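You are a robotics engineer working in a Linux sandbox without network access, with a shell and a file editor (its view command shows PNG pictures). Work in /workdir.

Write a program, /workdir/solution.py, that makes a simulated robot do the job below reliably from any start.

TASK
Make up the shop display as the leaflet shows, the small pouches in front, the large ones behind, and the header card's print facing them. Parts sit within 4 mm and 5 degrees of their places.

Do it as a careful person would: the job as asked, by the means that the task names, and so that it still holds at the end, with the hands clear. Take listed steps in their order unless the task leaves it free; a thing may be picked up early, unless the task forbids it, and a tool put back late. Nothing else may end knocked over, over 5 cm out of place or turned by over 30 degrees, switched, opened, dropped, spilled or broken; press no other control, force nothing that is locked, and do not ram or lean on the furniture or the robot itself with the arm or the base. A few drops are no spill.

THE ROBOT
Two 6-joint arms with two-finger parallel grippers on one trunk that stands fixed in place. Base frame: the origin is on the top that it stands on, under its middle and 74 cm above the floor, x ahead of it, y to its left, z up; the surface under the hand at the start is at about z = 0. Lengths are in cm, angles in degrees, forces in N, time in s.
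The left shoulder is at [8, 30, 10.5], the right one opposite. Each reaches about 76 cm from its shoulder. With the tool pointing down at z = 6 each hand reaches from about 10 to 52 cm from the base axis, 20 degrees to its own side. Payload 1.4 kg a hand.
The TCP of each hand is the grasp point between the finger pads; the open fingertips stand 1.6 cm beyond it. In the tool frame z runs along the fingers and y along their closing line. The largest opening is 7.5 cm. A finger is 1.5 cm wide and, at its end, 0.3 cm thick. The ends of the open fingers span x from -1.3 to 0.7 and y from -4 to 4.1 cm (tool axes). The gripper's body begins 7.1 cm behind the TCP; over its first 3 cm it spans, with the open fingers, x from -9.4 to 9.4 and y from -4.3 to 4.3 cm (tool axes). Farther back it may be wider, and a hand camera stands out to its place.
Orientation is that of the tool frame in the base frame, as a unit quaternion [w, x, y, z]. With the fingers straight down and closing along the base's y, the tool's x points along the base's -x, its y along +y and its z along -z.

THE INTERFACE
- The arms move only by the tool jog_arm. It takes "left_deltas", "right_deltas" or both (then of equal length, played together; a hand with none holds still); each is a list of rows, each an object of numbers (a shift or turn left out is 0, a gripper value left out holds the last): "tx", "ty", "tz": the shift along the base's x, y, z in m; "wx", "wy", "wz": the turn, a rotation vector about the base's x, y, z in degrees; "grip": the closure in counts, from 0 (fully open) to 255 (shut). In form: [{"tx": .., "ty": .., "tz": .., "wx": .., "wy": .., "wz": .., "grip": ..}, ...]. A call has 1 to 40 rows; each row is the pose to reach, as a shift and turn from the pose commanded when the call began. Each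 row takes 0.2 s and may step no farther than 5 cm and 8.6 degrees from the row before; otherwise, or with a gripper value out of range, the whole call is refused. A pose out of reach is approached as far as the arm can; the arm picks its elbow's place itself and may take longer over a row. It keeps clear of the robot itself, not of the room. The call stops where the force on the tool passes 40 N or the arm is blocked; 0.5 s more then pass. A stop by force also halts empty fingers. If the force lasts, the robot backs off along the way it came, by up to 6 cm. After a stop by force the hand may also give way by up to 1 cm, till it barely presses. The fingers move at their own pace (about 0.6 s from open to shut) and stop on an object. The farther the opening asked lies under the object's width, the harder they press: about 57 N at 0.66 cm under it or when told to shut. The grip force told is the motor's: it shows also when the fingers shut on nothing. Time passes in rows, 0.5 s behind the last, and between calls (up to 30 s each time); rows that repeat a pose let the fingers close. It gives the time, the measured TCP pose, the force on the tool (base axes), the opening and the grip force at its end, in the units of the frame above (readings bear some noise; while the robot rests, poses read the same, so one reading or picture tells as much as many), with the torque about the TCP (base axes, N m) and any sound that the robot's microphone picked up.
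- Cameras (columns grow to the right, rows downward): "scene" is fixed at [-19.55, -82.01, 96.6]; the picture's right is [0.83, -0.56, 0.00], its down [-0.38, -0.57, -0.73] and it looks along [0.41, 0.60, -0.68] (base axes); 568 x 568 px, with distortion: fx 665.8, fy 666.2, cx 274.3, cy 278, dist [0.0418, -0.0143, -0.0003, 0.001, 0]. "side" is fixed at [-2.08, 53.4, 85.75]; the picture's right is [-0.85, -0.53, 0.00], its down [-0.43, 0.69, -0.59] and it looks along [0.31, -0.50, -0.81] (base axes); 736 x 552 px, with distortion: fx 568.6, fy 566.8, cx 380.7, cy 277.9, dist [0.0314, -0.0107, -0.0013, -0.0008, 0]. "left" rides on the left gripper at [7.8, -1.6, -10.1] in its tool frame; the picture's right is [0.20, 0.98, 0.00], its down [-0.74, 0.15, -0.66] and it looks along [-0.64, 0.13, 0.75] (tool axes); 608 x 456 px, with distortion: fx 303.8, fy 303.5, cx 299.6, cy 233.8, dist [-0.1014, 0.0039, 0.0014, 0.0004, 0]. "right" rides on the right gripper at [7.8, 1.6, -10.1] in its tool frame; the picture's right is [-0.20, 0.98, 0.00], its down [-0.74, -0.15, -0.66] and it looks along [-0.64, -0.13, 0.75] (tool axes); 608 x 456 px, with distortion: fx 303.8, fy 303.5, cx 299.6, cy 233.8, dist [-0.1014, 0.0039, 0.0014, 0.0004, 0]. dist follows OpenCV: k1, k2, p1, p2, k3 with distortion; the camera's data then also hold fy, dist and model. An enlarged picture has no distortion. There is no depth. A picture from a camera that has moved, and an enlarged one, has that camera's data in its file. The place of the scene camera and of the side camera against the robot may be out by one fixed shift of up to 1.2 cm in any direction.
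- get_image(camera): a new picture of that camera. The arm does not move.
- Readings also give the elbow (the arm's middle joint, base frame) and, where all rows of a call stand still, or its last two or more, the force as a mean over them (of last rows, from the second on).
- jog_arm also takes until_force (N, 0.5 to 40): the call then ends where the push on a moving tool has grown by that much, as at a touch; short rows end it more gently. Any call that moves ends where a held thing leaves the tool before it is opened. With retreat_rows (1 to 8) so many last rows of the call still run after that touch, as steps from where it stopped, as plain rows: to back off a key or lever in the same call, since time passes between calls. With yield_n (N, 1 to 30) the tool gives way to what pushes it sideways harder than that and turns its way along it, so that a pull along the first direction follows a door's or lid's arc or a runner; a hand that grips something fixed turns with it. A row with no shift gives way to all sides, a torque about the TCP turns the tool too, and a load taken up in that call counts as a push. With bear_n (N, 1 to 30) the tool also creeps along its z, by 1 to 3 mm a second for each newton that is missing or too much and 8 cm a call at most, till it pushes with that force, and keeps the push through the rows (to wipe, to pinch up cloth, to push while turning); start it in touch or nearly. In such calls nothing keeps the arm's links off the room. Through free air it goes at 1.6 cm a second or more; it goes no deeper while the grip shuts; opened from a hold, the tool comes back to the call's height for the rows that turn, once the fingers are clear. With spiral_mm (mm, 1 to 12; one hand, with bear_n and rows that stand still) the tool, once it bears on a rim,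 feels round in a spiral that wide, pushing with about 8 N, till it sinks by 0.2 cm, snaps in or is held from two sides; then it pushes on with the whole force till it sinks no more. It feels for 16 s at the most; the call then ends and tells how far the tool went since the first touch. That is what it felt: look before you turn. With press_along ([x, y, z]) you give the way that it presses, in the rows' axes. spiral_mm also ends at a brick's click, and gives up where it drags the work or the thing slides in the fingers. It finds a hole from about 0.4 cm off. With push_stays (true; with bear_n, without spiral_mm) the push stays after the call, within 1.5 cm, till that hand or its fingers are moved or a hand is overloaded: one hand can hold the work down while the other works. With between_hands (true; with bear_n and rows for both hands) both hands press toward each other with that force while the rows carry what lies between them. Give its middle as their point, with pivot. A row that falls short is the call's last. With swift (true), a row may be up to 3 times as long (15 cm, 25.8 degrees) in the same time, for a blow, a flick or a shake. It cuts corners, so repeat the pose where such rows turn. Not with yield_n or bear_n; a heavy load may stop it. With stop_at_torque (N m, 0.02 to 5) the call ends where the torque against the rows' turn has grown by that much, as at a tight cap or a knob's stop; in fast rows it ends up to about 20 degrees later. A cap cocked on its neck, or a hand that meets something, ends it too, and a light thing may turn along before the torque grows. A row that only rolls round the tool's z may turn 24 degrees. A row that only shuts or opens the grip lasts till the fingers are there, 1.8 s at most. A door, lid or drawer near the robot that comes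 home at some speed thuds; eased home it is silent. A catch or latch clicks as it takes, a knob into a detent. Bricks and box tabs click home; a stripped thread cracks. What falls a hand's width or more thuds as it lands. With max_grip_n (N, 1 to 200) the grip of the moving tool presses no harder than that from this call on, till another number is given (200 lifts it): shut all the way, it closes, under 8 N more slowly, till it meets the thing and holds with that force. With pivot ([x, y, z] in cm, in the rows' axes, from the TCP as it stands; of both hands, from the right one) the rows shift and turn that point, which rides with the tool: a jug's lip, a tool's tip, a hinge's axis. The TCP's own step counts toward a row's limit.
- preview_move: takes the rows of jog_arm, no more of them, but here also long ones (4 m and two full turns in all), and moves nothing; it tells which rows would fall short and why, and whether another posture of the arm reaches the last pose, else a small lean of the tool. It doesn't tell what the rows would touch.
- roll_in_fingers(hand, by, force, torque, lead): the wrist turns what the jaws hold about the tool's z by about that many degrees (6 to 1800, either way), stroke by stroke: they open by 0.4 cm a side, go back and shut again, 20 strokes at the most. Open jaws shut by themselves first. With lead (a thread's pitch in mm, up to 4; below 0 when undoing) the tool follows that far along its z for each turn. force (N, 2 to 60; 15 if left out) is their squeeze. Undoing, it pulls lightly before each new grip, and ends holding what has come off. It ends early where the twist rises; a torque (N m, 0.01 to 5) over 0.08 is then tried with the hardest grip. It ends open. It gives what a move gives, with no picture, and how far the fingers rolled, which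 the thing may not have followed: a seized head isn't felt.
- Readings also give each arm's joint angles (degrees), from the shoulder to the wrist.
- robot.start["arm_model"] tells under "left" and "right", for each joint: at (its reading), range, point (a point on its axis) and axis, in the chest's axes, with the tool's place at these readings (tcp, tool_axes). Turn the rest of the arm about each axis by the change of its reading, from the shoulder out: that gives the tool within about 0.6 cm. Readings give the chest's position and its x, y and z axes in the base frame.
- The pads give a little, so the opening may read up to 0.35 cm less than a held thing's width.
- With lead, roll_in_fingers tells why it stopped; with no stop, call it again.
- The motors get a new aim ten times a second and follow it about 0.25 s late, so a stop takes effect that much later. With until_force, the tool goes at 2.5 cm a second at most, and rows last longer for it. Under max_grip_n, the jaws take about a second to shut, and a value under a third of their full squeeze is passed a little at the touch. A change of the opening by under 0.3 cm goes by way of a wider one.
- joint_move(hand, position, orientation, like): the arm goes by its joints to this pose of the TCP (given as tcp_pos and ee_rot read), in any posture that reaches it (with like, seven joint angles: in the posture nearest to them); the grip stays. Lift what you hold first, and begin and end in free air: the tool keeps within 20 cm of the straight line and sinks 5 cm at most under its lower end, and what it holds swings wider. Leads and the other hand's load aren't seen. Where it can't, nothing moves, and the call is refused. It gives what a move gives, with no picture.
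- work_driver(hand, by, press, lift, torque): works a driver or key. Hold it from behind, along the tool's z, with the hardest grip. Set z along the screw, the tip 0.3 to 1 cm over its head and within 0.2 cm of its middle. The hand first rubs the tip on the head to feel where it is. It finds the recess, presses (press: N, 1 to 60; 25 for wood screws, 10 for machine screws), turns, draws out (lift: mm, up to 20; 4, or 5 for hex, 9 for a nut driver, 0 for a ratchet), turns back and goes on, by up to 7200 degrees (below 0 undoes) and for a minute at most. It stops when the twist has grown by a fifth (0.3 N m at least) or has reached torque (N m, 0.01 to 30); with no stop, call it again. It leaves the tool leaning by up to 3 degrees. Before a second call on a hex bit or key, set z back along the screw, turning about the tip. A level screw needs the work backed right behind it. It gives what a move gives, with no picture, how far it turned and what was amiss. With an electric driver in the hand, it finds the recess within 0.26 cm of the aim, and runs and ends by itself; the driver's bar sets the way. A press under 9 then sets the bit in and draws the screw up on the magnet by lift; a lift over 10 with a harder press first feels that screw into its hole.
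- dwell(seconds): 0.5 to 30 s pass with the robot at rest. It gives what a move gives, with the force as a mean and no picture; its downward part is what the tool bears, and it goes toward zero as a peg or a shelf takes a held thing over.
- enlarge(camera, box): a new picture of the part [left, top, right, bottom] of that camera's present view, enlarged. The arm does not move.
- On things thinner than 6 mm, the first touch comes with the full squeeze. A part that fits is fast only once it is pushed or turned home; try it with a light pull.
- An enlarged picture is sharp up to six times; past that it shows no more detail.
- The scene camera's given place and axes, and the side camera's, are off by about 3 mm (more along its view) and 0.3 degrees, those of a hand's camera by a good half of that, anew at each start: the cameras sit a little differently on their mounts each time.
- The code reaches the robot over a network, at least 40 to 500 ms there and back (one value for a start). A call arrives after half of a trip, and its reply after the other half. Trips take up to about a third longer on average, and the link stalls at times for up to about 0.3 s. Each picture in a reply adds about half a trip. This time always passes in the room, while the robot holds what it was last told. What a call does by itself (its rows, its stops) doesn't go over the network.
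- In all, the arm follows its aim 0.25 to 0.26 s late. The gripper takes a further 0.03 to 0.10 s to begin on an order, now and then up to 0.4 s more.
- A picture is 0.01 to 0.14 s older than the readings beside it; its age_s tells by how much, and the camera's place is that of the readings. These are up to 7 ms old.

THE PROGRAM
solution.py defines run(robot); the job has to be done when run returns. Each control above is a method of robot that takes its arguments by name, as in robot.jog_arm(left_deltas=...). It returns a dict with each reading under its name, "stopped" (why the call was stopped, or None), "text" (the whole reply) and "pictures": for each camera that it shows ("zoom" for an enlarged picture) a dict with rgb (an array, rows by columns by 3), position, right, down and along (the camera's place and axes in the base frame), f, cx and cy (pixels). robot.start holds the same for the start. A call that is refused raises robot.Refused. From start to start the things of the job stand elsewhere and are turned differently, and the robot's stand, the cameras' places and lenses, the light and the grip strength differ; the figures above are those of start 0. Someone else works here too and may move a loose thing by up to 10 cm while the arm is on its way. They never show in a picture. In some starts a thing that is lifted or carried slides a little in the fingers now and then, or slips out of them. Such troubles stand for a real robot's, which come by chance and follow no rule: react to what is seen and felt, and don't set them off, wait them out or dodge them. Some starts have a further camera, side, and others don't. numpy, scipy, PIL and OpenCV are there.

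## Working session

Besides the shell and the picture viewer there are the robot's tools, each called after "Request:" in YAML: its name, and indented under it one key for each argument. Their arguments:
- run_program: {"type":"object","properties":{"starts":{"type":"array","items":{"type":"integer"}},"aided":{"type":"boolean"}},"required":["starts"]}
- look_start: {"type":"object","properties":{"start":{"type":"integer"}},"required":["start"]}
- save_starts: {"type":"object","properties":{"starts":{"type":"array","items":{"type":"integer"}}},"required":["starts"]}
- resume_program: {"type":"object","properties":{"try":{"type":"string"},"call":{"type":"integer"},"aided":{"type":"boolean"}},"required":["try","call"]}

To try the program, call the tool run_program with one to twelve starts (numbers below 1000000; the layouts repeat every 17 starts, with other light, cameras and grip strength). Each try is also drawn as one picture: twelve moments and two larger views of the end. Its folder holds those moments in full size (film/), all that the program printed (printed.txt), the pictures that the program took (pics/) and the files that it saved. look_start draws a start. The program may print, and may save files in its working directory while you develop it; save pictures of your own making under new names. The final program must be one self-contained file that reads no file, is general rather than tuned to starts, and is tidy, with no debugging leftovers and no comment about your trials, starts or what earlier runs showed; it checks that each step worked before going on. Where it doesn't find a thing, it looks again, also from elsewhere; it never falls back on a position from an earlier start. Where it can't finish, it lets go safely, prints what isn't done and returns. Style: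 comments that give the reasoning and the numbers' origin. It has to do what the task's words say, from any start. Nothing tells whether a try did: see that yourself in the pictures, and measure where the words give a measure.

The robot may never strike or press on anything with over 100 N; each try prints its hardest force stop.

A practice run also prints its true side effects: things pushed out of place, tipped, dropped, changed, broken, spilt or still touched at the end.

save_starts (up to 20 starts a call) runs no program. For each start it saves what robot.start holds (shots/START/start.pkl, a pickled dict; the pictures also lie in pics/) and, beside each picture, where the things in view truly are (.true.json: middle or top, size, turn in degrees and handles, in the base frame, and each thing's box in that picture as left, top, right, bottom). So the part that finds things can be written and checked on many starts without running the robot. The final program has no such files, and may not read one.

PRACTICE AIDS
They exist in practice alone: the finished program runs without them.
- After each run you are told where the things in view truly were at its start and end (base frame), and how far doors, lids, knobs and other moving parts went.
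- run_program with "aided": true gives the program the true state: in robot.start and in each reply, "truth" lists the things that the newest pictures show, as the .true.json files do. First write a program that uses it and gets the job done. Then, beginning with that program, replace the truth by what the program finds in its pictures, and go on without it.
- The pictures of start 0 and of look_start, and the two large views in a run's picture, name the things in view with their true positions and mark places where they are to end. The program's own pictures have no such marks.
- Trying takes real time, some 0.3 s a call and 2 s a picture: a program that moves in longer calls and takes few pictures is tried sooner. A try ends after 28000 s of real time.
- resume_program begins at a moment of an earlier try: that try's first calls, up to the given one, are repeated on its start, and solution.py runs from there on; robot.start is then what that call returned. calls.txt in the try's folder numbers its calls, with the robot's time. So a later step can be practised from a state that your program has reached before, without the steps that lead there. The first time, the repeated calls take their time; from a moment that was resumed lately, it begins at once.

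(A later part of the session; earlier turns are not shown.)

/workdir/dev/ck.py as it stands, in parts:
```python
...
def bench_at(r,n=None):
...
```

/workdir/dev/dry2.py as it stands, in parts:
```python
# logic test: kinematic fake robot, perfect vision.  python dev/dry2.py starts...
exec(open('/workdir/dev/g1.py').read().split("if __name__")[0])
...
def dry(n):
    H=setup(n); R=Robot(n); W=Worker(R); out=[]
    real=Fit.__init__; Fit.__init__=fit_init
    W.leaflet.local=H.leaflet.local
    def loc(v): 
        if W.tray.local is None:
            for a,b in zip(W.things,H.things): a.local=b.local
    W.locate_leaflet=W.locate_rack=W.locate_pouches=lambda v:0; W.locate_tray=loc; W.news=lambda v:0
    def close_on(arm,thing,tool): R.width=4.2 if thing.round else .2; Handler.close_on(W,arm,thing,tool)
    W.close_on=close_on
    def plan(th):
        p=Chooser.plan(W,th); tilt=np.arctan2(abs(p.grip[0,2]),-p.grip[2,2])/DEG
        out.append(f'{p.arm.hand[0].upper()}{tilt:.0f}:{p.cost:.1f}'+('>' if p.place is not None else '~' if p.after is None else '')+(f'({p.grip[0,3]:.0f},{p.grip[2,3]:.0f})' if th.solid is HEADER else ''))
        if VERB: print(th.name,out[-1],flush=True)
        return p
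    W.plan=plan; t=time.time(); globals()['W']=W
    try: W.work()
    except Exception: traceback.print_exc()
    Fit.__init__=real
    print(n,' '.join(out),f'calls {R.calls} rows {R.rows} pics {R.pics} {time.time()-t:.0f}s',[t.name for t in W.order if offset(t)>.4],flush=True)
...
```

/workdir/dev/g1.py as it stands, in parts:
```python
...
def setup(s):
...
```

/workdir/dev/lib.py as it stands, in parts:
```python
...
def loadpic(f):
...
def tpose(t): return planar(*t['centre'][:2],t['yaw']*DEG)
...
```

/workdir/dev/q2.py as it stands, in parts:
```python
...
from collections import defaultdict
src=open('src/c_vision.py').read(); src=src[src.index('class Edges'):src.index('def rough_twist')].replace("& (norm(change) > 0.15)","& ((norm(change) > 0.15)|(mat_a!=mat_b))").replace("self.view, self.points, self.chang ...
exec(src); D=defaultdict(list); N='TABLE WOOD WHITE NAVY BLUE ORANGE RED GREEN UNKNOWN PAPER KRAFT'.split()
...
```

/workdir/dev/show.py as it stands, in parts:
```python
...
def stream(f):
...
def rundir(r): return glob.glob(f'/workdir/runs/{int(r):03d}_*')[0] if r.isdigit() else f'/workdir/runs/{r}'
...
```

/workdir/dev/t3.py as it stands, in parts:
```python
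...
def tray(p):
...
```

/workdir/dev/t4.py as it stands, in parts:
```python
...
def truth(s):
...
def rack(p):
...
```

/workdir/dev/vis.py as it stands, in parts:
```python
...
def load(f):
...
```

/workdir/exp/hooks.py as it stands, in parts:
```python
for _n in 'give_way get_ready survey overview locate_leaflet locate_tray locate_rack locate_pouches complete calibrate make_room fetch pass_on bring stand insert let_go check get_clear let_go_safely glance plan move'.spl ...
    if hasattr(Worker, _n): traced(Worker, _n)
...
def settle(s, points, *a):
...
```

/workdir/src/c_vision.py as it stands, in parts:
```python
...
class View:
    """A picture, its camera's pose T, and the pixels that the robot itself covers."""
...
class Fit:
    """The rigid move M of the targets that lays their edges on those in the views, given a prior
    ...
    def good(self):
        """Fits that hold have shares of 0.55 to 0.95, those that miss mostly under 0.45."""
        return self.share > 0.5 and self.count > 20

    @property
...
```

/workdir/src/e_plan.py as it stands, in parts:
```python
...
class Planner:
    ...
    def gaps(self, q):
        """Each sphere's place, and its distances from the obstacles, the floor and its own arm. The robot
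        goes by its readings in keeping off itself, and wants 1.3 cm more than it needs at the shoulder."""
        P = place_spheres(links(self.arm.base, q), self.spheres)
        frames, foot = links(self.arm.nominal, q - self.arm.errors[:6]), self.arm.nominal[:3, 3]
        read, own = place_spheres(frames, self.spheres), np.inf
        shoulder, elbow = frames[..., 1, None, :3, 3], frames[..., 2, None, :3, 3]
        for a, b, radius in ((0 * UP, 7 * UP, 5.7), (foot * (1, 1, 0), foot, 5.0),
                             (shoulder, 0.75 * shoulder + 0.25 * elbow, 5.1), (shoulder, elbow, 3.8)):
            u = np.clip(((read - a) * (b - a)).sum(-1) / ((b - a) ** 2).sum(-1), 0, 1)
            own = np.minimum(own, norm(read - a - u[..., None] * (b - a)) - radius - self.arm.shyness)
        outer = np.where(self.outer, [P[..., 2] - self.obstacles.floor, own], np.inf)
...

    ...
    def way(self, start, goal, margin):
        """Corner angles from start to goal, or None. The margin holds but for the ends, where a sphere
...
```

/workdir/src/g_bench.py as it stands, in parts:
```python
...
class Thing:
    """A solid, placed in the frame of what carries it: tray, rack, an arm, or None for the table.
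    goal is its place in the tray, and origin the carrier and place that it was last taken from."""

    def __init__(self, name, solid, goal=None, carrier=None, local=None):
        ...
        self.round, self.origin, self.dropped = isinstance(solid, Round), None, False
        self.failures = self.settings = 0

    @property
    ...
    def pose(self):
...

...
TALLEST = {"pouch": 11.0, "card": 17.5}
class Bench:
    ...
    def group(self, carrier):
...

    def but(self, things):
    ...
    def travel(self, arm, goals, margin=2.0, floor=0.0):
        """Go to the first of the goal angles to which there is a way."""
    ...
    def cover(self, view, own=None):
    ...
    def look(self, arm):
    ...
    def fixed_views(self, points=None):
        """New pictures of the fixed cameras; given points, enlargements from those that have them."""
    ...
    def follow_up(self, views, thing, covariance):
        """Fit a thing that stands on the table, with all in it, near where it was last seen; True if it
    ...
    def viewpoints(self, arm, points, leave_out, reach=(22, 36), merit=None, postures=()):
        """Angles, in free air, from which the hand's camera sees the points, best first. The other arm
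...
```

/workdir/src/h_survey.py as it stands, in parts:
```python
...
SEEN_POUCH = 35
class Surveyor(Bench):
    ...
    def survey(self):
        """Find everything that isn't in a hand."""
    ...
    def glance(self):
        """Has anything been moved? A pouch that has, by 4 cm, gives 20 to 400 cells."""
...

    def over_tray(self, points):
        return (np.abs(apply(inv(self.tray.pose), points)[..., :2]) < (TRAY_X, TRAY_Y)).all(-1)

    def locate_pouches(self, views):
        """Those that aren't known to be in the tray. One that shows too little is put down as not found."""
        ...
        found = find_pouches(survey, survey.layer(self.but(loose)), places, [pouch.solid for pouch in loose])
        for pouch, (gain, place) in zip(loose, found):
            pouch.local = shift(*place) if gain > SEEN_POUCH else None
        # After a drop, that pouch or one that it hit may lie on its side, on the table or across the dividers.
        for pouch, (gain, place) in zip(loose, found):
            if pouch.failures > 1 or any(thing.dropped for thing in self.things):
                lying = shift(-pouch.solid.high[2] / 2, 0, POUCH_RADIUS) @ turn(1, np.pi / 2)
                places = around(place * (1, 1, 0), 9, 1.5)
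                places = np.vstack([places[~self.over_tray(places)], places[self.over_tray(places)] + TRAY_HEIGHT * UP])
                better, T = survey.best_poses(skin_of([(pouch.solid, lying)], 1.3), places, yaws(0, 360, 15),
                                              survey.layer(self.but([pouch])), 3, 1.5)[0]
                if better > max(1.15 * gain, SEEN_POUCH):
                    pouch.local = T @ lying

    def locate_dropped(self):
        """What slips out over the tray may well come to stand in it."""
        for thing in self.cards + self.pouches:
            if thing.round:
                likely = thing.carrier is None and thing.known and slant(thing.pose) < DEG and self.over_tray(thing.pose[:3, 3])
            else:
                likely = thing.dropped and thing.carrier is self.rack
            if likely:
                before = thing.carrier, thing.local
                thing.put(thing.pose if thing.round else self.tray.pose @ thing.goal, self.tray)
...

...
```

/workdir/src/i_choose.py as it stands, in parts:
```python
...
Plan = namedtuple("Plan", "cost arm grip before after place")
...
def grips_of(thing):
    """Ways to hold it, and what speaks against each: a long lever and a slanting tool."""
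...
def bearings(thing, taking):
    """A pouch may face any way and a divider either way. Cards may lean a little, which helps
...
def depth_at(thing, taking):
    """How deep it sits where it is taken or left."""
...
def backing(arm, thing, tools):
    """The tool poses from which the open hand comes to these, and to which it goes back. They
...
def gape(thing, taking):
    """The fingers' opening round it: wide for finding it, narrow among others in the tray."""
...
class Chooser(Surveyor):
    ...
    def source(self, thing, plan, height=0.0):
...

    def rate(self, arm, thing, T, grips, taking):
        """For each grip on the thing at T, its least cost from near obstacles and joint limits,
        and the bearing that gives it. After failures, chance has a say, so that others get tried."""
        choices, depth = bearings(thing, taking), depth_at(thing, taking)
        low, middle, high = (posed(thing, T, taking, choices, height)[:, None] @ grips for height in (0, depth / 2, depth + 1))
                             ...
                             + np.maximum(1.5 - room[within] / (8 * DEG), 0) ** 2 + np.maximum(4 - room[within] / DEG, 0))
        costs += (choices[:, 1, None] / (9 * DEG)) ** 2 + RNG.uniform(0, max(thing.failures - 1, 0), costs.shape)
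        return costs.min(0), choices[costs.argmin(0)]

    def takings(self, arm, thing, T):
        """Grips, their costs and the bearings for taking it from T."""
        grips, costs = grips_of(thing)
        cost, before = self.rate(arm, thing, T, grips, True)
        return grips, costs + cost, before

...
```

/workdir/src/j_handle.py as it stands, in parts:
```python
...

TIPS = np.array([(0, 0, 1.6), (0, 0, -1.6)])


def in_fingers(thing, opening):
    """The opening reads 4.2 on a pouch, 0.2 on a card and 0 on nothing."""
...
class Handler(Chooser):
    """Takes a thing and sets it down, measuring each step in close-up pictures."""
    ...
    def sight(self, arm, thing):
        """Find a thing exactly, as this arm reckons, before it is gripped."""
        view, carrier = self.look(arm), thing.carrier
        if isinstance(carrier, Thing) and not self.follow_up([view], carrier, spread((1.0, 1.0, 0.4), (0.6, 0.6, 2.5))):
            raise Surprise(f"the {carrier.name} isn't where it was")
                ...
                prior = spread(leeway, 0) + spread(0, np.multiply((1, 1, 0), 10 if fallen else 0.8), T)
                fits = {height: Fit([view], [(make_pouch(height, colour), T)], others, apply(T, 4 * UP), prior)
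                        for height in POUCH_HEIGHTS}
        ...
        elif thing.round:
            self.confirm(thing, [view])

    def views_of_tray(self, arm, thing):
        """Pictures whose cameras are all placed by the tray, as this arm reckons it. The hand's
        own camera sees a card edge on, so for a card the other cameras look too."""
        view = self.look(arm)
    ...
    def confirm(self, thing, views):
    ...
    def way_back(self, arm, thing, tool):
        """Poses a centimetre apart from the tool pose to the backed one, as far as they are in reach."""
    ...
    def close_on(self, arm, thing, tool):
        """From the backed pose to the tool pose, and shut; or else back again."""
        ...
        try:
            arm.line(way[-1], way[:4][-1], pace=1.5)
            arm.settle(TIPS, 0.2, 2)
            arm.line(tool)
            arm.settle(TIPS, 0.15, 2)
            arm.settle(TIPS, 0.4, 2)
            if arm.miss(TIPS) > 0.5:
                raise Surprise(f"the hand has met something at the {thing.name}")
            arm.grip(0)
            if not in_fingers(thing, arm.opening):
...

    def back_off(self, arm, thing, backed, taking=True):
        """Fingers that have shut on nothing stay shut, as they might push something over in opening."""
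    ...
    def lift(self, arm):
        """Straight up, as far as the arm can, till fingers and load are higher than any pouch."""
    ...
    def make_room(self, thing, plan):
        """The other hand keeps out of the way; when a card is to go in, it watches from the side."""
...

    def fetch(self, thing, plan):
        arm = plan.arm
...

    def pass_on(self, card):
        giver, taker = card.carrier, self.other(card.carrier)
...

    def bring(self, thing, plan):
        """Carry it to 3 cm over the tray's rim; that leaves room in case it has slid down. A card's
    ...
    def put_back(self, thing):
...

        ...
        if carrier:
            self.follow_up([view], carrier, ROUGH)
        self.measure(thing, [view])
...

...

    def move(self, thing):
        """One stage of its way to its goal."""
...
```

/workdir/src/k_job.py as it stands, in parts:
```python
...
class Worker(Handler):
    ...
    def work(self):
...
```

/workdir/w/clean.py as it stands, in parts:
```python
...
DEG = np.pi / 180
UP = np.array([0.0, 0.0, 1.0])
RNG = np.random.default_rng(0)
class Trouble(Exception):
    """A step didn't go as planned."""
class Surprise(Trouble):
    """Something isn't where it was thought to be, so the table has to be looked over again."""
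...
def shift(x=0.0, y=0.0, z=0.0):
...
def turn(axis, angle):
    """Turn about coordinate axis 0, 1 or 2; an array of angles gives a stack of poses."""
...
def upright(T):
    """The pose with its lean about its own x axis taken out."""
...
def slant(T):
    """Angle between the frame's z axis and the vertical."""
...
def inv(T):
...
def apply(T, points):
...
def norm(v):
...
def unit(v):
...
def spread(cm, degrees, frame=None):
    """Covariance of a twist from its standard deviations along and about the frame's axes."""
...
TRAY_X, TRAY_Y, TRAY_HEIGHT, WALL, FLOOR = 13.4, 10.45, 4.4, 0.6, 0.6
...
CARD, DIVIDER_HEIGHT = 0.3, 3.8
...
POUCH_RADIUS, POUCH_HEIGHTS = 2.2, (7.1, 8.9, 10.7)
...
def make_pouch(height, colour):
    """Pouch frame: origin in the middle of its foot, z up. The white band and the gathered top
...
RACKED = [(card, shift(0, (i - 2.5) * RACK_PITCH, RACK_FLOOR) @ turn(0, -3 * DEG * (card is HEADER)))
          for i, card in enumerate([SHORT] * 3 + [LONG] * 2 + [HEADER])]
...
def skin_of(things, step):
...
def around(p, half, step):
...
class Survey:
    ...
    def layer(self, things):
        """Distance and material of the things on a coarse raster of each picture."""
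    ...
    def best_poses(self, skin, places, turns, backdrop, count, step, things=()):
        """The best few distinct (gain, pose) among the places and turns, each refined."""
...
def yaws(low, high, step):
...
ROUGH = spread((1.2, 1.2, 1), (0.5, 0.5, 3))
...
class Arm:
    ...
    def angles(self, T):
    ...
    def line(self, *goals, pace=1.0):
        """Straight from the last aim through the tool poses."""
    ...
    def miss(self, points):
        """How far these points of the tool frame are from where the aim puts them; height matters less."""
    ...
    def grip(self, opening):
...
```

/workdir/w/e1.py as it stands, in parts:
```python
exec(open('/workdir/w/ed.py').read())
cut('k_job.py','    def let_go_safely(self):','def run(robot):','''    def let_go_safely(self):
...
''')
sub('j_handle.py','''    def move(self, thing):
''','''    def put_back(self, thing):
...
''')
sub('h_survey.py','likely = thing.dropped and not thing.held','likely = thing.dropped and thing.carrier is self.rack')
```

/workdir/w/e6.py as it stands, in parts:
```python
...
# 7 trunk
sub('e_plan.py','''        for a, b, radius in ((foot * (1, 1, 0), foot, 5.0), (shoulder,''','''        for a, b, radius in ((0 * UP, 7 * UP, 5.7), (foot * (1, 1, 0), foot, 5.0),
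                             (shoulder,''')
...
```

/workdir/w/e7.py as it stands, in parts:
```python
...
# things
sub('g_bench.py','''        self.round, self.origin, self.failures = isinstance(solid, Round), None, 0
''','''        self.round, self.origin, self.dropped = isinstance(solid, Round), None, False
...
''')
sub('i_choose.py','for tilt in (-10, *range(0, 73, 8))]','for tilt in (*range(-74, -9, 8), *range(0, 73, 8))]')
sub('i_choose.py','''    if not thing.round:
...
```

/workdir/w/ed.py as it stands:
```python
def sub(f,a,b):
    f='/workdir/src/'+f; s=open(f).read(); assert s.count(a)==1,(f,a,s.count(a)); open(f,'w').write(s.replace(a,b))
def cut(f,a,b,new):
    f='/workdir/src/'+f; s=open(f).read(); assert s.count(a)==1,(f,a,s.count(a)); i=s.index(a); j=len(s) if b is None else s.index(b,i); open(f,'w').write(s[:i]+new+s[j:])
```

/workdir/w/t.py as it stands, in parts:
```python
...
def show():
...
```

View /workdir/w/o.png

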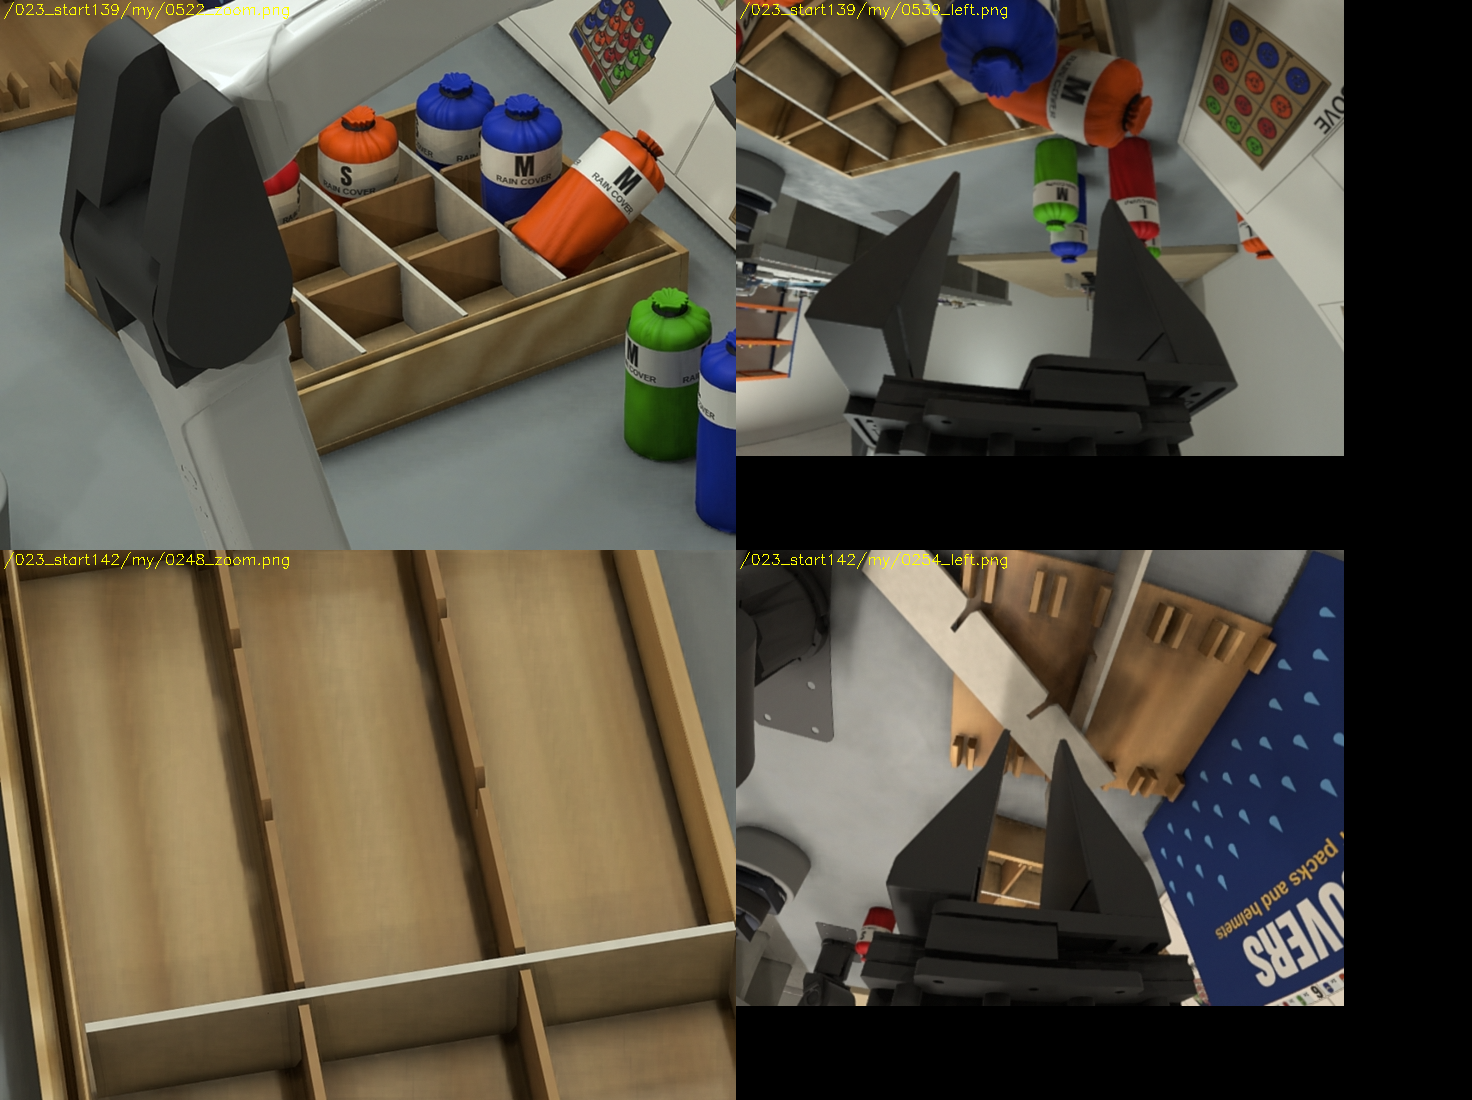

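```bash
cd /workdir && cp -r src w/src_bak8 && cat > w/e2.py <<'EOF'
exec(open('/workdir/w/ed.py').read())
# 1 header lean
cut('j_handle.py','    def fetch(self, thing, plan):','    def pass_on(self, card):','''    def take_hold(self, thing, plan):
        arm = plan.arm
        arm.grip(gape(thing, True))
        self.travel(arm, [arm.angles(backing(arm, thing, self.source(thing, plan) @ plan.grip))], floor=TALLEST["pouch"])
        self.glance()
        self.sight(arm, thing)
        self.close_on(arm, thing, self.source(thing, plan) @ plan.grip)

    def fetch(self, thing, plan):
        self.take_hold(thing, plan)
        lifted = self.source(thing, plan, depth_at(thing, True) + 1) @ plan.grip
        thing.origin, thing.carrier, thing.local = (thing.carrier, thing.local), plan.arm, inv(plan.grip)
        plan.arm.line(lifted, pace=0.8)
        self.lift(plan.arm)

    def look_over_rack(self, arm):
        """The hand comes within millimetres of the header, so how that leans has to be known before."""
        def edge_on(_, view):
            return 1.5 - abs(unit(view.eye - points.mean(0)) @ self.rack.pose[:3, 1])

        points = np.vstack([self.rack.points(), self.header.points()])
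        self.travel(arm, self.viewpoints(arm, points, self.group(self.rack), (24, 36), edge_on), 2.5, TALLEST["pouch"])
        if not self.follow_up([self.look(arm)], self.rack, SINCE_SURVEY):
            raise Surprise("the rack isn't where it was")

    def tip_back(self, arm):
        """The gripper's body gets down to the next divider only while the header leans away from it.
        Fingers that shut on the header at that lean tip it over in its slot."""
        header, leaning = self.header, RACKED[-1][1]
        grips, costs, _ = self.takings(arm, header, header.standing)
        plan = Plan(costs.min(), arm, grips[costs.argmin()], np.array([0, leaning[2, 1]]), None, None)
        if not np.isfinite(plan.cost):
            raise Trouble("the header card is out of reach")
        self.make_room(header, plan)
        self.take_hold(header, plan)
        header.local = leaning
        self.back_off(arm, header, self.way_back(arm, header, arm.pose)[-1])

''')
sub('j_handle.py','''TIPS = np.array([(0, 0, 1.6), (0, 0, -1.6)])
''','''TIPS = np.array([(0, 0, 1.6), (0, 0, -1.6)])
# How far off a hand may find the tray or the rack from where the fixed cameras put it.
SINCE_SURVEY = spread((1.0, 1.0, 0.4), (0.6, 0.6, 2.5))
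''')
sub('j_handle.py','self.follow_up([view], carrier, spread((1.0, 1.0, 0.4), (0.6, 0.6, 2.5))):','self.follow_up([view], carrier, SINCE_SURVEY):')
sub('j_handle.py','self.follow_up([view], carrier, ROUGH)','self.follow_up([view], carrier, SINCE_SURVEY)')
cut('j_handle.py','    def move(self, thing):',None,'''    def carry_out(self, thing, plan):
        if not thing.held or plan.after is not None:
            self.make_room(thing, plan)
        if not thing.held:
            self.fetch(thing, plan)
        if plan.after is None:
            return self.pass_on(thing)
        self.bring(thing, plan)
        (self.stand if thing.round else self.insert)(thing, plan)

    def move(self, thing):
        """One stage of its way to its goal."""
        if thing in self.cards[-2:] and thing.carrier is self.rack is self.header.carrier:
            arm = min(self.arms, key=lambda arm: norm((arm.base - self.rack.pose)[:3, 3]))
            self.look_over_rack(arm)
            if thing is not self.header and self.header.local[2, 1] > -1.7 * DEG:
                return self.tip_back(arm)
        plan = self.plan(thing)
        try:
            self.carry_out(thing, plan)
        except Trouble:
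            where = self.target if thing.held and plan.after is not None else self.source
            thing.setbacks.append((plan.arm, where(thing, plan) @ plan.grip))
            raise
        if thing.placed:
            thing.settings += 1
            self.confirm(thing, self.views_of_tray(plan.arm, thing))
''')
sub('j_handle.py','''            where = self.target if thing.held and plan.after is not None else self.source
            thing.setbacks.append((plan.arm, where(thing, plan) @ plan.grip))
''','''            if thing.known:
                where = self.target if thing.held and plan.after is not None else self.source
                thing.setbacks.append((plan.arm.hand, where(thing, plan) @ plan.grip))
''')
# 2 hover check
sub('j_handle.py','''            arm.line(way[-1], way[:4][-1], pace=1.5)
            arm.settle(TIPS, 0.2, 2)
            arm.line(tool)
            arm.settle(TIPS, 0.15, 2)
            arm.settle(TIPS, 0.4, 2)
            if arm.miss(TIPS) > 0.5:
                raise Surprise(f"the hand has met something at the {thing.name}")
''','''            for goals, pace, tolerance in (([way[-1], way[:4][-1]], 1.5, 0.2), ([tool], 1.0, 0.15)):
                arm.line(*goals, pace=pace)
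                arm.settle(TIPS, tolerance, 2)
                arm.settle(TIPS, 0.4, 2)
                if arm.miss(TIPS) > 0.5:
                    raise Surprise(f"the hand has met something at the {thing.name}")
''')
sub('j_handle.py','''            self.confirm(thing, [view])

    def views''','''            self.confirm(thing, [view])
        elif thing.dropped and not thing.held:
            raise Surprise(f"the {thing.name} can't be found")

    def views''')
# 3 other foot
sub('e_plan.py','''        goes by its readings in keeping off itself, and wants 1.3 cm more than it needs at the shoulder."""''',
 '''        goes by its readings in keeping off itself, with margins of its own that are in the radii here."""''')
sub('e_plan.py','''(foot * (1, 1, 0), foot, 5.0),
''','''(foot * (1, 1, 0), foot, 5.0), (foot * (1, -1, 0), foot * (1, -1, 1), 8.3),
''')
# 4 setbacks
sub('g_bench.py','''        self.failures = self.settings = 0
''','''        self.failures, self.settings, self.setbacks = 0, 0, []
''')
sub('g_bench.py','''    goal is its place in the tray, and origin the carrier and place that it was last taken from."""''',
 '''    goal is its place in the tray, origin the carrier and place that it was last taken from, and
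    setbacks lists the hands and tool poses that didn't work."""''')
sub('i_choose.py','''        and the bearing that gives it. After failures, chance has a say, so that others get tried."""''',
 '''        and the bearing that gives it. Poses within some 30 degrees of one that failed cost more."""''')
sub('i_choose.py','''        costs += (choices[:, 1, None] / (9 * DEG)) ** 2 + RNG.uniform(0, max(thing.failures - 1, 0), costs.shape)
''','''        costs += (choices[:, 1, None] / (9 * DEG)) ** 2
        for hand, tool in thing.setbacks:
            costs += 2 * (hand == arm.hand) * np.exp(-(((low - tool) * (1.3, 1.3, 1.3, 0.17)) ** 2).sum((-2, -1)))
''')
# 5 good
sub('c_vision.py','''        return self.share > 0.5 and self.count > 20
''','''        return self.share > 0.5 and self.count > 20 or self.share > 0.85 and self.count > 12
''')
# 6 fallen pouches
cut('h_survey.py','        # After a drop, that pouch or one that it hit','    def locate_dropped','''        for pouch, (gain, place) in zip(loose, found):
            if pouch.failures > 1 or any(thing.dropped for thing in self.things):
                self.locate_fallen(pouch, survey, place, max(1.15 * gain, SEEN_POUCH))

    def locate_fallen(self, pouch, survey, near, least):
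        """After a drop, that pouch or one that it hit may lie on the table or across the dividers, or
        lean out of a cell; its middle is then 1 to 2 cm above the tray's rim."""
        others, places, results = self.but([pouch]), around(near * (1, 1, 0), 9, 1.5), []
        backdrop, raised = survey.layer(others), self.over_tray(places, 2)
        for tilt in (90, 60, 35)[:3 if raised.any() else 1]:
            lying = turn(1, tilt * DEG) @ shift(z=-pouch.solid.high[2] / 2)
            spots = places[raised] + (TRAY_HEIGHT + POUCH_RADIUS * tilt / 90) * UP
            spots = spots if tilt < 90 else np.vstack([spots, places[~self.over_tray(places)] + POUCH_RADIUS * UP])
            gain, T = survey.best_poses(skin_of([(pouch.solid, lying)], 1.3), spots, yaws(0, 360, 15), backdrop, 3, 1.5)[0]
            results.append((gain, T @ lying))
        gain, T = max(results, key=lambda result: result[0])
        if gain > least:
            views = [view for view in survey.views if view.lens is None] + self.fixed_views(pouch.points(T))
            fit = Fit(views, [(pouch.solid, T)], others, pouch.points(T).mean(0), spread(0.7, (10, 10, 0), T))
            pouch.local = fit.M @ T if fit.good else T

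''')
sub('h_survey.py','''    def over_tray(self, points):
        return (np.abs(apply(inv(self.tray.pose), points)[..., :2]) < (TRAY_X, TRAY_Y)).all(-1)''',
'''    def over_tray(self, points, margin=0.0):
        return (np.abs(apply(inv(self.tray.pose), points)[..., :2]) - margin < (TRAY_X, TRAY_Y)).all(-1)''')
sub('j_handle.py','''                fits = {height: Fit([view], [(make_pouch(height, colour), T)], others, apply(T, 4 * UP), prior)''','''                fits = {height: Fit([view], [(make_pouch(height, colour), T)], others, apply(T, 4 * UP), prior)''')
EOF
python w/e2.py && sed -i "s/'give_way get_ready/'look_over_rack tip_back locate_fallen give_way get_ready/" exp/hooks.py && cat > dev/f9.py <<'EOF'
# offline: fallen pouch search at a survey of run 023_start139
exec(open('/workdir/dev/ck.py').read())
r='023_start139'; B=bench_at(r,522); d=rundir(r)+'/my/'
p=B.pouches[5]; print(p.name, p.local[:3,3], slant(p.local)/DEG)
lens=list(B.lenses.values())
def V(f,l):
    v=B.cover(View(loadpic(d+f),l.T)); v.lens=l; return v
views=[V('0519_scene.png',lens[0]),V('0520_side.png',lens[1])]
zooms=[V('0521_zoom.png',lens[0]),V('0522_zoom.png',lens[1])]
for k in (2,1):
    B.fixed_views=lambda pts=None: zooms[:k]
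    t=time.time(); B.locate_pouches(views[:k]); print(k, time.time()-t, apply(p.local,UP*4.45), slant(p.local)/DEG, p.local[:3,2])
    try: pl=B.plan(p); print(pl.cost, pl.arm.hand, np.arctan2(pl.grip[0,2],-pl.grip[2,2])/DEG, pl.place)
    except Trouble as e: print(e)
EOF
python dev/f9.py
```

```text
medium orange pouch [39.12   4.662  6.6  ] 90.0
2 5.976661920547485 [44.2    5.945  5.693] 57.06211487846771 [0.834 0.092 0.544]
8.994603298187137 left 64.00000000000001 None
1 3.00435209274292 [44.156  5.879  5.747] 57.32140339386615 [0.837 0.092 0.54 ]
9.219783014513158 left 64.00000000000001 None
```

```bash
cd /workdir && python - <<'EOF'
s=open('dev/dry2.py').read()
s=s.replace("""            for a,b in zip(W.things,H.things): a.local=b.local
""","""            for a,b in zip(W.things,H.things): a.local=b.local
            if os.environ.get('LEAN'): W.header.local=upright(W.header.local)@turn(0,float(os.environ['LEAN'])*DEG)
""")
s=s.replace("""    W.plan=plan;""","""    def follow_up(v,th,c): return True
    W.follow_up=follow_up
    def tip(arm): out.append('TIP'); Handler.tip_back(W,arm)
    W.tip_back=tip
    if os.environ.get('SHORT'): W.order=W.order[:2]+W.order[-1:]; W.check=lambda:0
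    W.plan=plan;""")
open('dev/dry2.py','w').write(s)
EOF
(LEAN=5 SHORT=1 python dev/dry2.py 0 1 2 3 4 5 6 7 8 > w/d1.txt 2>&1 &  LEAN=5 SHORT=1 python dev/dry2.py 9 10 11 12 13 14 15 16 > w/d2.txt 2>&1; wait); cat w/d1.txt w/d2.txt | cut -c1-220
```

```text
0 TIP L0:2.2 L8:0.5 L20:0.9(0,12) calls 110 rows 787 pics 97 45s []
1 TIP L0:2.2 L8:0.4 L10:0.4(0,12) calls 109 rows 845 pics 97 40s []
Traceback (most recent call last):
  File "/workdir/dev/dry2.py", line 52, in dry
    try: W.work()
         ~~~~~~^^
  File "/workdir/src/k_job.py", line 92, in work
    self.place(thing)
    ~~~~~~~~~~^^^^^^^
  File "/workdir/src/k_job.py", line 65, in place
    self.persist(step, thing)
    ~~~~~~~~~~~~^^^^^^^^^^^^^
  File "/workdir/src/k_job.py", line 41, in persist
    raise GiveUp
GiveUp
weak large green pouch 1.3172723054885864 [ 50.4 -10.9   0. ]
out of the left arm's reach; trying again
out of the left arm's reach; trying again
out of the left arm's reach; trying again
out of the left arm's reach; trying again
out of the left arm's reach; trying again
out of the left arm's reach; trying again
out of the left arm's reach; trying again
out of the left arm's reach
2 TIP TIP TIP TIP TIP TIP TIP TIP calls 96 rows 856 pics 62 38s ['long divider 1', 'long divider 2', 'header card']
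3 TIP L0:2.2 L8:0.4 L30:0.4(2,14) calls 111 rows 831 pics 97 56s []
4 TIP L0:2.2 L8:0.4 L20:0.2(-2,12) calls 109 rows 783 pics 97 38s []
5 TIP L0:2.2 L8:0.5 L20:2.2(2,12) calls 110 rows 800 pics 97 53s []
6 TIP L0:2.2 L8:0.5 L20:1.5(-2,12) calls 105 rows 715 pics 97 52s []
7 TIP L16:4.6 L16:1.9 L50:34.4~(5,15) R60:16.2~(-10,7) L20:0.5(7,14) calls 124 rows 865 pics 99 67s []
8 TIP L8:2.3 L8:0.5 L30:1.9(-2,14) calls 105 rows 745 pics 97 46s []
9 TIP L0:2.3 L8:0.5 L20:0.5(2,12) calls 108 rows 777 pics 97 44s []
10 TIP L0:2.2 L8:0.4 L20:1.5(0,12) calls 111 rows 795 pics 97 43s []
11 TIP L0:2.3 L8:0.5 L20:1.5(0,12) calls 104 rows 766 pics 97 54s []
12 TIP L0:2.3 L8:0.5 L20:1.5(-2,12) calls 108 rows 793 pics 97 54s []
13 TIP L0:2.2 L8:0.4 L0:2.5(-2,11) calls 111 rows 830 pics 97 47s []
14 TIP L0:2.2 L8:0.4 R80:18.4~(11,14) L30:0.2(0,15) calls 118 rows 828 pics 98 56s []
15 TIP L0:2.2 L8:0.4 L0:1.7(0,11) calls 108 rows 760 pics 97 41s []
Traceback (most recent call last):
  File "/workdir/dev/dry2.py", line 52, in dry
    try: W.work()
         ~~~~~~^^
  File "/workdir/src/k_job.py", line 92, in work
    self.place(thing)
    ~~~~~~~~~~^^^^^^^
  File "/workdir/src/k_job.py", line 65, in place
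    self.persist(step, thing)
    ~~~~~~~~~~~~^^^^^^^^^^^^^
  File "/workdir/src/k_job.py", line 41, in persist
    raise GiveUp
GiveUp
out of the left arm's reach; trying again
out of the left arm's reach; trying again
out of the left arm's reach; trying again
out of the left arm's reach; trying again
out of the left arm's reach; trying again
out of the left arm's reach; trying again
out of the left arm's reach; trying again
out of the left arm's reach
16 TIP TIP TIP TIP TIP TIP TIP TIP calls 99 rows 673 pics 62 40s ['long divider 1', 'long divider 2', 'header card']
```

```bash
cd /workdir && cat > w/e3.py <<'EOF'
exec(open('/workdir/w/ed.py').read())
sub('i_choose.py','def rate(self, arm, thing, T, grips, taking):','def rate(self, arm, thing, T, grips, taking, choices=None):')
sub('i_choose.py','choices, depth = bearings(thing, taking), depth_at(thing, taking)','choices, depth = bearings(thing, taking) if choices is None else choices, depth_at(thing, taking)')
sub('i_choose.py','''    def takings(self, arm, thing, T):
        """Grips, their costs and the bearings for taking it from T."""
        grips, costs = grips_of(thing)
        cost, before = self.rate(arm, thing, T, grips, True)''','''    def takings(self, arm, thing, T, choices=None):
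        """Grips, their costs and the bearings for taking it from T."""
        grips, costs = grips_of(thing)
        cost, before = self.rate(arm, thing, T, grips, True, choices)''')
sub('j_handle.py','''        grips, costs, _ = self.takings(arm, header, header.standing)
        plan = Plan(costs.min(), arm, grips[costs.argmin()], np.array([0, leaning[2, 1]]), None, None)
''','''        grips, costs, before = self.takings(arm, header, header.standing, np.array([(0, leaning[2, 1])]))
        plan = Plan(costs.min(), arm, grips[costs.argmin()], before[0], None, None)
''')
sub('j_handle.py','''        try:
            self.carry_out(thing, plan)
        except Trouble:
''','''        try:
            self.carry_out(thing, plan)
        except Trouble:
''')
EOF
python w/e3.py; cat > dev/k2.py <<'EOF'
exec(open('/workdir/dev/g1.py').read().split("if __name__")[0])
for n in range(17):
    H=setup(n); a=H.arms[0]; H.header.local=upright(H.header.local)@turn(0,5*DEG)
    g,c,b=H.takings(a,H.header,H.header.standing,np.array([(0,-3*DEG)])); i=c.argmin()
    print(n,f'{c[i]:.1f}',g[i][:3,3],round(np.arctan2(g[i][0,2],-g[i][2,2])/DEG),np.isfinite(c).sum(),flush=True)
EOF
python dev/k2.py;  LEAN=5 SHORT=1 python dev/dry2.py 2 16 | cut -c1-200
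```

```text
0 1.2 [ 0.   0.  11.1] 0 67
1 0.9 [-2.5  0.  12.2] -20 58
weak large green pouch 1.3172723054885864 [ 50.4 -10.9   0. ]
2 inf [-11.2   0.    5. ] 70 0
3 0.5 [-2.5  0.  12.2] -20 114
4 0.2 [ 0.   0.  12.2] -10 176
5 1.5 [ 0.   0.  11.1] 0 54
6 1.1 [ 0.   0.  11.1] 0 68
7 1.5 [ 7.  0. 15.] -60 57
8 1.2 [ 0.   0.  11.1] 0 66
9 0.9 [ 0.   0.  11.1] 0 102
10 0.7 [-2.5  0.  12.2] -20 99
11 1.5 [ 0.   0.  11.1] 0 50
12 1.0 [ 0.   0.  11.1] 0 86
13 1.0 [-2.5  0.  12.2] -20 60
14 0.3 [ 0.   0.  12.2] -10 186
15 inf [-11.2   0.    5. ] 70 0
16 inf [-11.2   0.    5. ] 70 0
weak large green pouch 1.3172723054885864 [ 50.4 -10.9   0. ]
the header card is out of reach; trying again
the header card is out of reach; trying again
the header card is out of reach; trying again
the header card is out of reach; trying again
the header card is out of reach; trying again
the header card is out of reach; trying again
the header card is out of reach; trying again
the header card is out of reach
2 TIP TIP TIP TIP TIP TIP TIP TIP calls 51 rows 430 pics 38 26s ['long divider 1', 'long divider 2', 'header card']
the header card is out of reach; trying again
the header card is out of reach; trying again
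the header card is out of reach; trying again
the header card is out of reach; trying again
the header card is out of reach; trying again
the header card is out of reach; trying again
the header card is out of reach; trying again
the header card is out of reach
16 TIP TIP TIP TIP TIP TIP TIP TIP calls 54 rows 489 pics 38 25s ['long divider 1', 'long divider 2', 'header card']Traceback (most recent call last):
  File "/workdir/dev/dry2.py", line 52, in dry
    try: W.work()
         ~~~~~~^^
  File "/workdir/src/k_job.py", line 92, in work
    self.place(thing)
    ~~~~~~~~~~^^^^^^^
  File "/workdir/src/k_job.py", line 65, in place
    self.persist(step, thing)
    ~~~~~~~~~~~~^^^^^^^^^^^^^
  File "/workdir/src/k_job.py", line 41, in persist
    raise GiveUp
GiveUp
Traceback (most recent call last):
  File "/workdir/dev/dry2.py", line 52, in dry
    try: W.work()
         ~~~~~~^^
  File "/workdir/src/k_job.py", line 92, in work
    self.place(thing)
    ~~~~~~~~~~^^^^^^^
  File "/workdir/src/k_job.py", line 65, in place
    self.persist(step, thing)
    ~~~~~~~~~~~~^^^^^^^^^^^^^
  File "/workdir/src/k_job.py", line 41, in persist
    raise GiveUp
GiveUp
```

```bash
cd /workdir && cat > w/e4.py <<'EOF'
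exec(open('/workdir/w/ed.py').read())
sub('i_choose.py','def rate(self, arm, thing, T, grips, taking, choices=None):','def rate(self, arm, thing, T, grips, taking):')
sub('i_choose.py','choices, depth = bearings(thing, taking) if choices is None else choices, depth_at(thing, taking)','choices, depth = bearings(thing, taking), depth_at(thing, taking)')
sub('i_choose.py','def takings(self, arm, thing, T, choices=None):','def takings(self, arm, thing, T):')
sub('i_choose.py','grips, True, choices)','grips, True)')
cut('j_handle.py','    def take_hold(self, thing, plan):','    def pass_on(self, card):','''    def look_over_rack(self):
        """The hand is to come within millimetres of the header, so its lean has to be known beforehand."""
        def edge_on(_, view):
            return 1.5 - abs(unit(view.eye - points.mean(0)) @ self.rack.pose[:3, 1])

        arm = min(self.arms, key=lambda arm: norm((arm.base - self.rack.pose)[:3, 3]))
        points = np.vstack([self.rack.points(), self.header.points()])
        self.travel(arm, self.viewpoints(arm, points, self.group(self.rack), (24, 36), edge_on), 2.5, TALLEST["pouch"])
        if not self.follow_up([self.look(arm)], self.rack, SINCE_SURVEY):
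            raise Surprise("the rack isn't where it was")

    def tip_back(self, divider):
        """The gripper's body, 8.6 cm wide, gets down to the divider only while the header leans away
        from it. Coming from the side, just over the dividers, it tips the header over in its slot."""
        def tool(gap):
            over = shift(z=3.5) @ self.source(divider, plan) @ plan.grip
            flank = apply(inv(self.rack.pose @ leaning) @ over, [(0, -4.3, -9), (0, 4.3, -9)])[:, 1].max()
            return shift(*-self.rack.pose[:3, 1] * (flank + CARD / 2 + gap)) @ over

        seen, leaning = self.header.local, RACKED[-1][1]
        self.header.local = leaning
        plan = self.plan(divider)
        arm, self.header.local = plan.arm, seen
        self.make_room(divider, plan)
        arm.grip(gape(divider, True))
        self.travel(arm, [arm.angles(tool(4.5))], floor=TALLEST["pouch"])
        self.sight(arm, divider)
        arm.line(tool(0.0), pace=0.5)
        arm.settle(TIPS, 0.15, 2)
        arm.line(tool(4.5))
        self.header.local = leaning

    def fetch(self, thing, plan):
        arm = plan.arm
        arm.grip(gape(thing, True))
        self.travel(arm, [arm.angles(backing(arm, thing, self.source(thing, plan) @ plan.grip))], floor=TALLEST["pouch"])
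        self.glance()
        self.sight(arm, thing)
        tool, lifted = (self.source(thing, plan, height) @ plan.grip for height in (0, depth_at(thing, True) + 1))
        self.close_on(arm, thing, tool)
        thing.origin, thing.carrier, thing.local = (thing.carrier, thing.local), arm, inv(plan.grip)
        arm.line(lifted, pace=0.8)
        self.lift(arm)

''')
sub('j_handle.py','''            arm = min(self.arms, key=lambda arm: norm((arm.base - self.rack.pose)[:3, 3]))
            self.look_over_rack(arm)
''','''            self.look_over_rack()
''')
sub('j_handle.py','return self.tip_back(arm)','return self.tip_back(thing)')
EOF
python w/e4.py; sed -i 's/def tip(arm): out.append(.TIP.); Handler.tip_back(W,arm)/def tip(d): out.append("TIP"); Handler.tip_back(W,d)/; s/W.order=W.order\[:2\]+W.order\[-1:\]/W.order=W.order[:1]+W.order[:1]/' dev/dry2.py; (LEAN=5 SHORT=1 python dev/dry2.py 0 1 2 3 4 5 6 7 8 > w/d1.txt 2>&1 &  LEAN=5 SHORT=1 python dev/dry2.py 9 10 11 12 13 14 15 16 > w/d2.txt 2>&1; wait); cat w/d1.txt w/d2.txt | cut -c1-220
```

```text
0 TIP L0:2.2 L0:2.2 calls 58 rows 522 pics 48 36s []
1 TIP L0:2.2 L0:2.2 calls 57 rows 512 pics 48 33s []
weak large green pouch 1.3172723054885864 [ 50.4 -10.9   0. ]
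2 TIP L0:2.2 L0:2.2 calls 55 rows 503 pics 48 33s []
3 TIP L0:2.2 L0:2.2 calls 59 rows 561 pics 48 34s []
4 TIP L0:2.2 L0:2.2 calls 56 rows 462 pics 48 26s []
5 TIP L0:2.2 L0:2.2 calls 55 rows 502 pics 48 37s []
6 TIP L0:2.2 L0:2.2 calls 55 rows 491 pics 48 37s []
7 TIP L16:4.6 L16:4.6 calls 51 rows 441 pics 48 29s []
8 TIP L8:2.3 L8:2.3 calls 54 rows 516 pics 48 33s []
9 TIP L0:2.3 L0:2.3 calls 55 rows 501 pics 48 37s []
10 TIP L0:2.2 L0:2.2 calls 57 rows 521 pics 48 35s []
11 TIP L0:2.3 L0:2.3 calls 52 rows 460 pics 48 38s []
12 TIP L0:2.3 L0:2.3 calls 55 rows 538 pics 48 37s []
13 TIP L0:2.2 L0:2.2 calls 59 rows 531 pics 48 34s []
14 TIP L0:2.2 L0:2.2 calls 56 rows 504 pics 48 27s []
15 TIP L0:2.2 L0:2.2 calls 58 rows 529 pics 48 28s []
16 TIP L0:2.2 L0:2.2 calls 58 rows 567 pics 48 35s []
```

```bash
cd /workdir && cat > dev/k3.py <<'EOF'
exec(open('/workdir/dev/show.py').read().split("if __name__")[0])
def lean(tr):
    h=[t for t in tr if t['name']=='header card']; L=[t for t in tr if t['name']=='long divider']
    if not h or len(L)<2: return None
    p=apply(inv(tpose(L[1])),h[0]['centre']); return f"{abs(p[1])-3.6:.1f}/{p[0]:.1f}"
out=[]
for d in sorted(glob.glob('shots/*'),key=lambda d:int(d[6:])):
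    out.append(f"{d[6:]}:{lean(json.load(open(d+'/pics/000_scene.true.json'))['things'])}")
for d in sorted(glob.glob('runs/02[023]_*')):
    out.append(f"{d[14:]}:{lean(stream(d+'/truth.pkl')[0][1])}")
print(' '.join(out))
EOF
python dev/k3.py
```

```text
0:0.4/0.0 1:0.5/0.0 2:0.4/-0.0 3:0.4/-0.0 4:0.3/-0.1 5:0.6/-0.1 6:0.3/0.0 7:0.3/0.0 8:0.4/-0.0 9:0.3/0.0 10:0.3/0.0 11:0.3/0.1 12:0.3/-0.0 13:0.3/-0.0 14:0.4/-0.0 15:0.4/0.0 16:0.3/0.1 200:0.3/-0.0 201:0.4/-0.0 202:0.4/0.0 203:0.3/0.1 204:0.4/0.0 205:0.4/0.0 206:0.4/-0.0 207:0.4/-0.0 208:0.3/-0.1 209:0.6/-0.1 210:0.3/0.0 211:0.3/0.0 212:0.4/-0.0 213:0.3/0.0 214:0.3/0.0 215:0.3/0.1 216:0.3/-0.0 217:0.3/-0.0 218:0.4/-0.0 219:0.4/0.0 100:0.4/0.0 101:0.3/0.1 102:0.4/0.0 103:0.4/0.0 104:0.4/-0.0 105:0.4/-0.0 106:0.3/-0.1 107:0.4/-0.0 108:0.3/0.0 109:0.3/0.0 110:0.4/-0.0 111:0.3/0.0 105:0.4/-0.0 112:0.3/0.0 113:0.3/0.1 114:0.3/-0.0 115:0.3/-0.0 116:0.4/-0.0 118:0.3/0.1 121:0.4/-0.0 122:0.4/-0.0 123:0.3/-0.1 126:0.3/0.0 127:0.4/-0.0 136:0.4/0.0 137:0.4/0.0 138:0.4/-0.0 139:0.4/-0.0 140:0.3/-0.1 141:-0.6/0.0 142:0.3/0.0 143:0.3/0.0 144:0.4/-0.0 145:0.3/0.0 149:0.3/-0.0 150:0.4/-0.0
```

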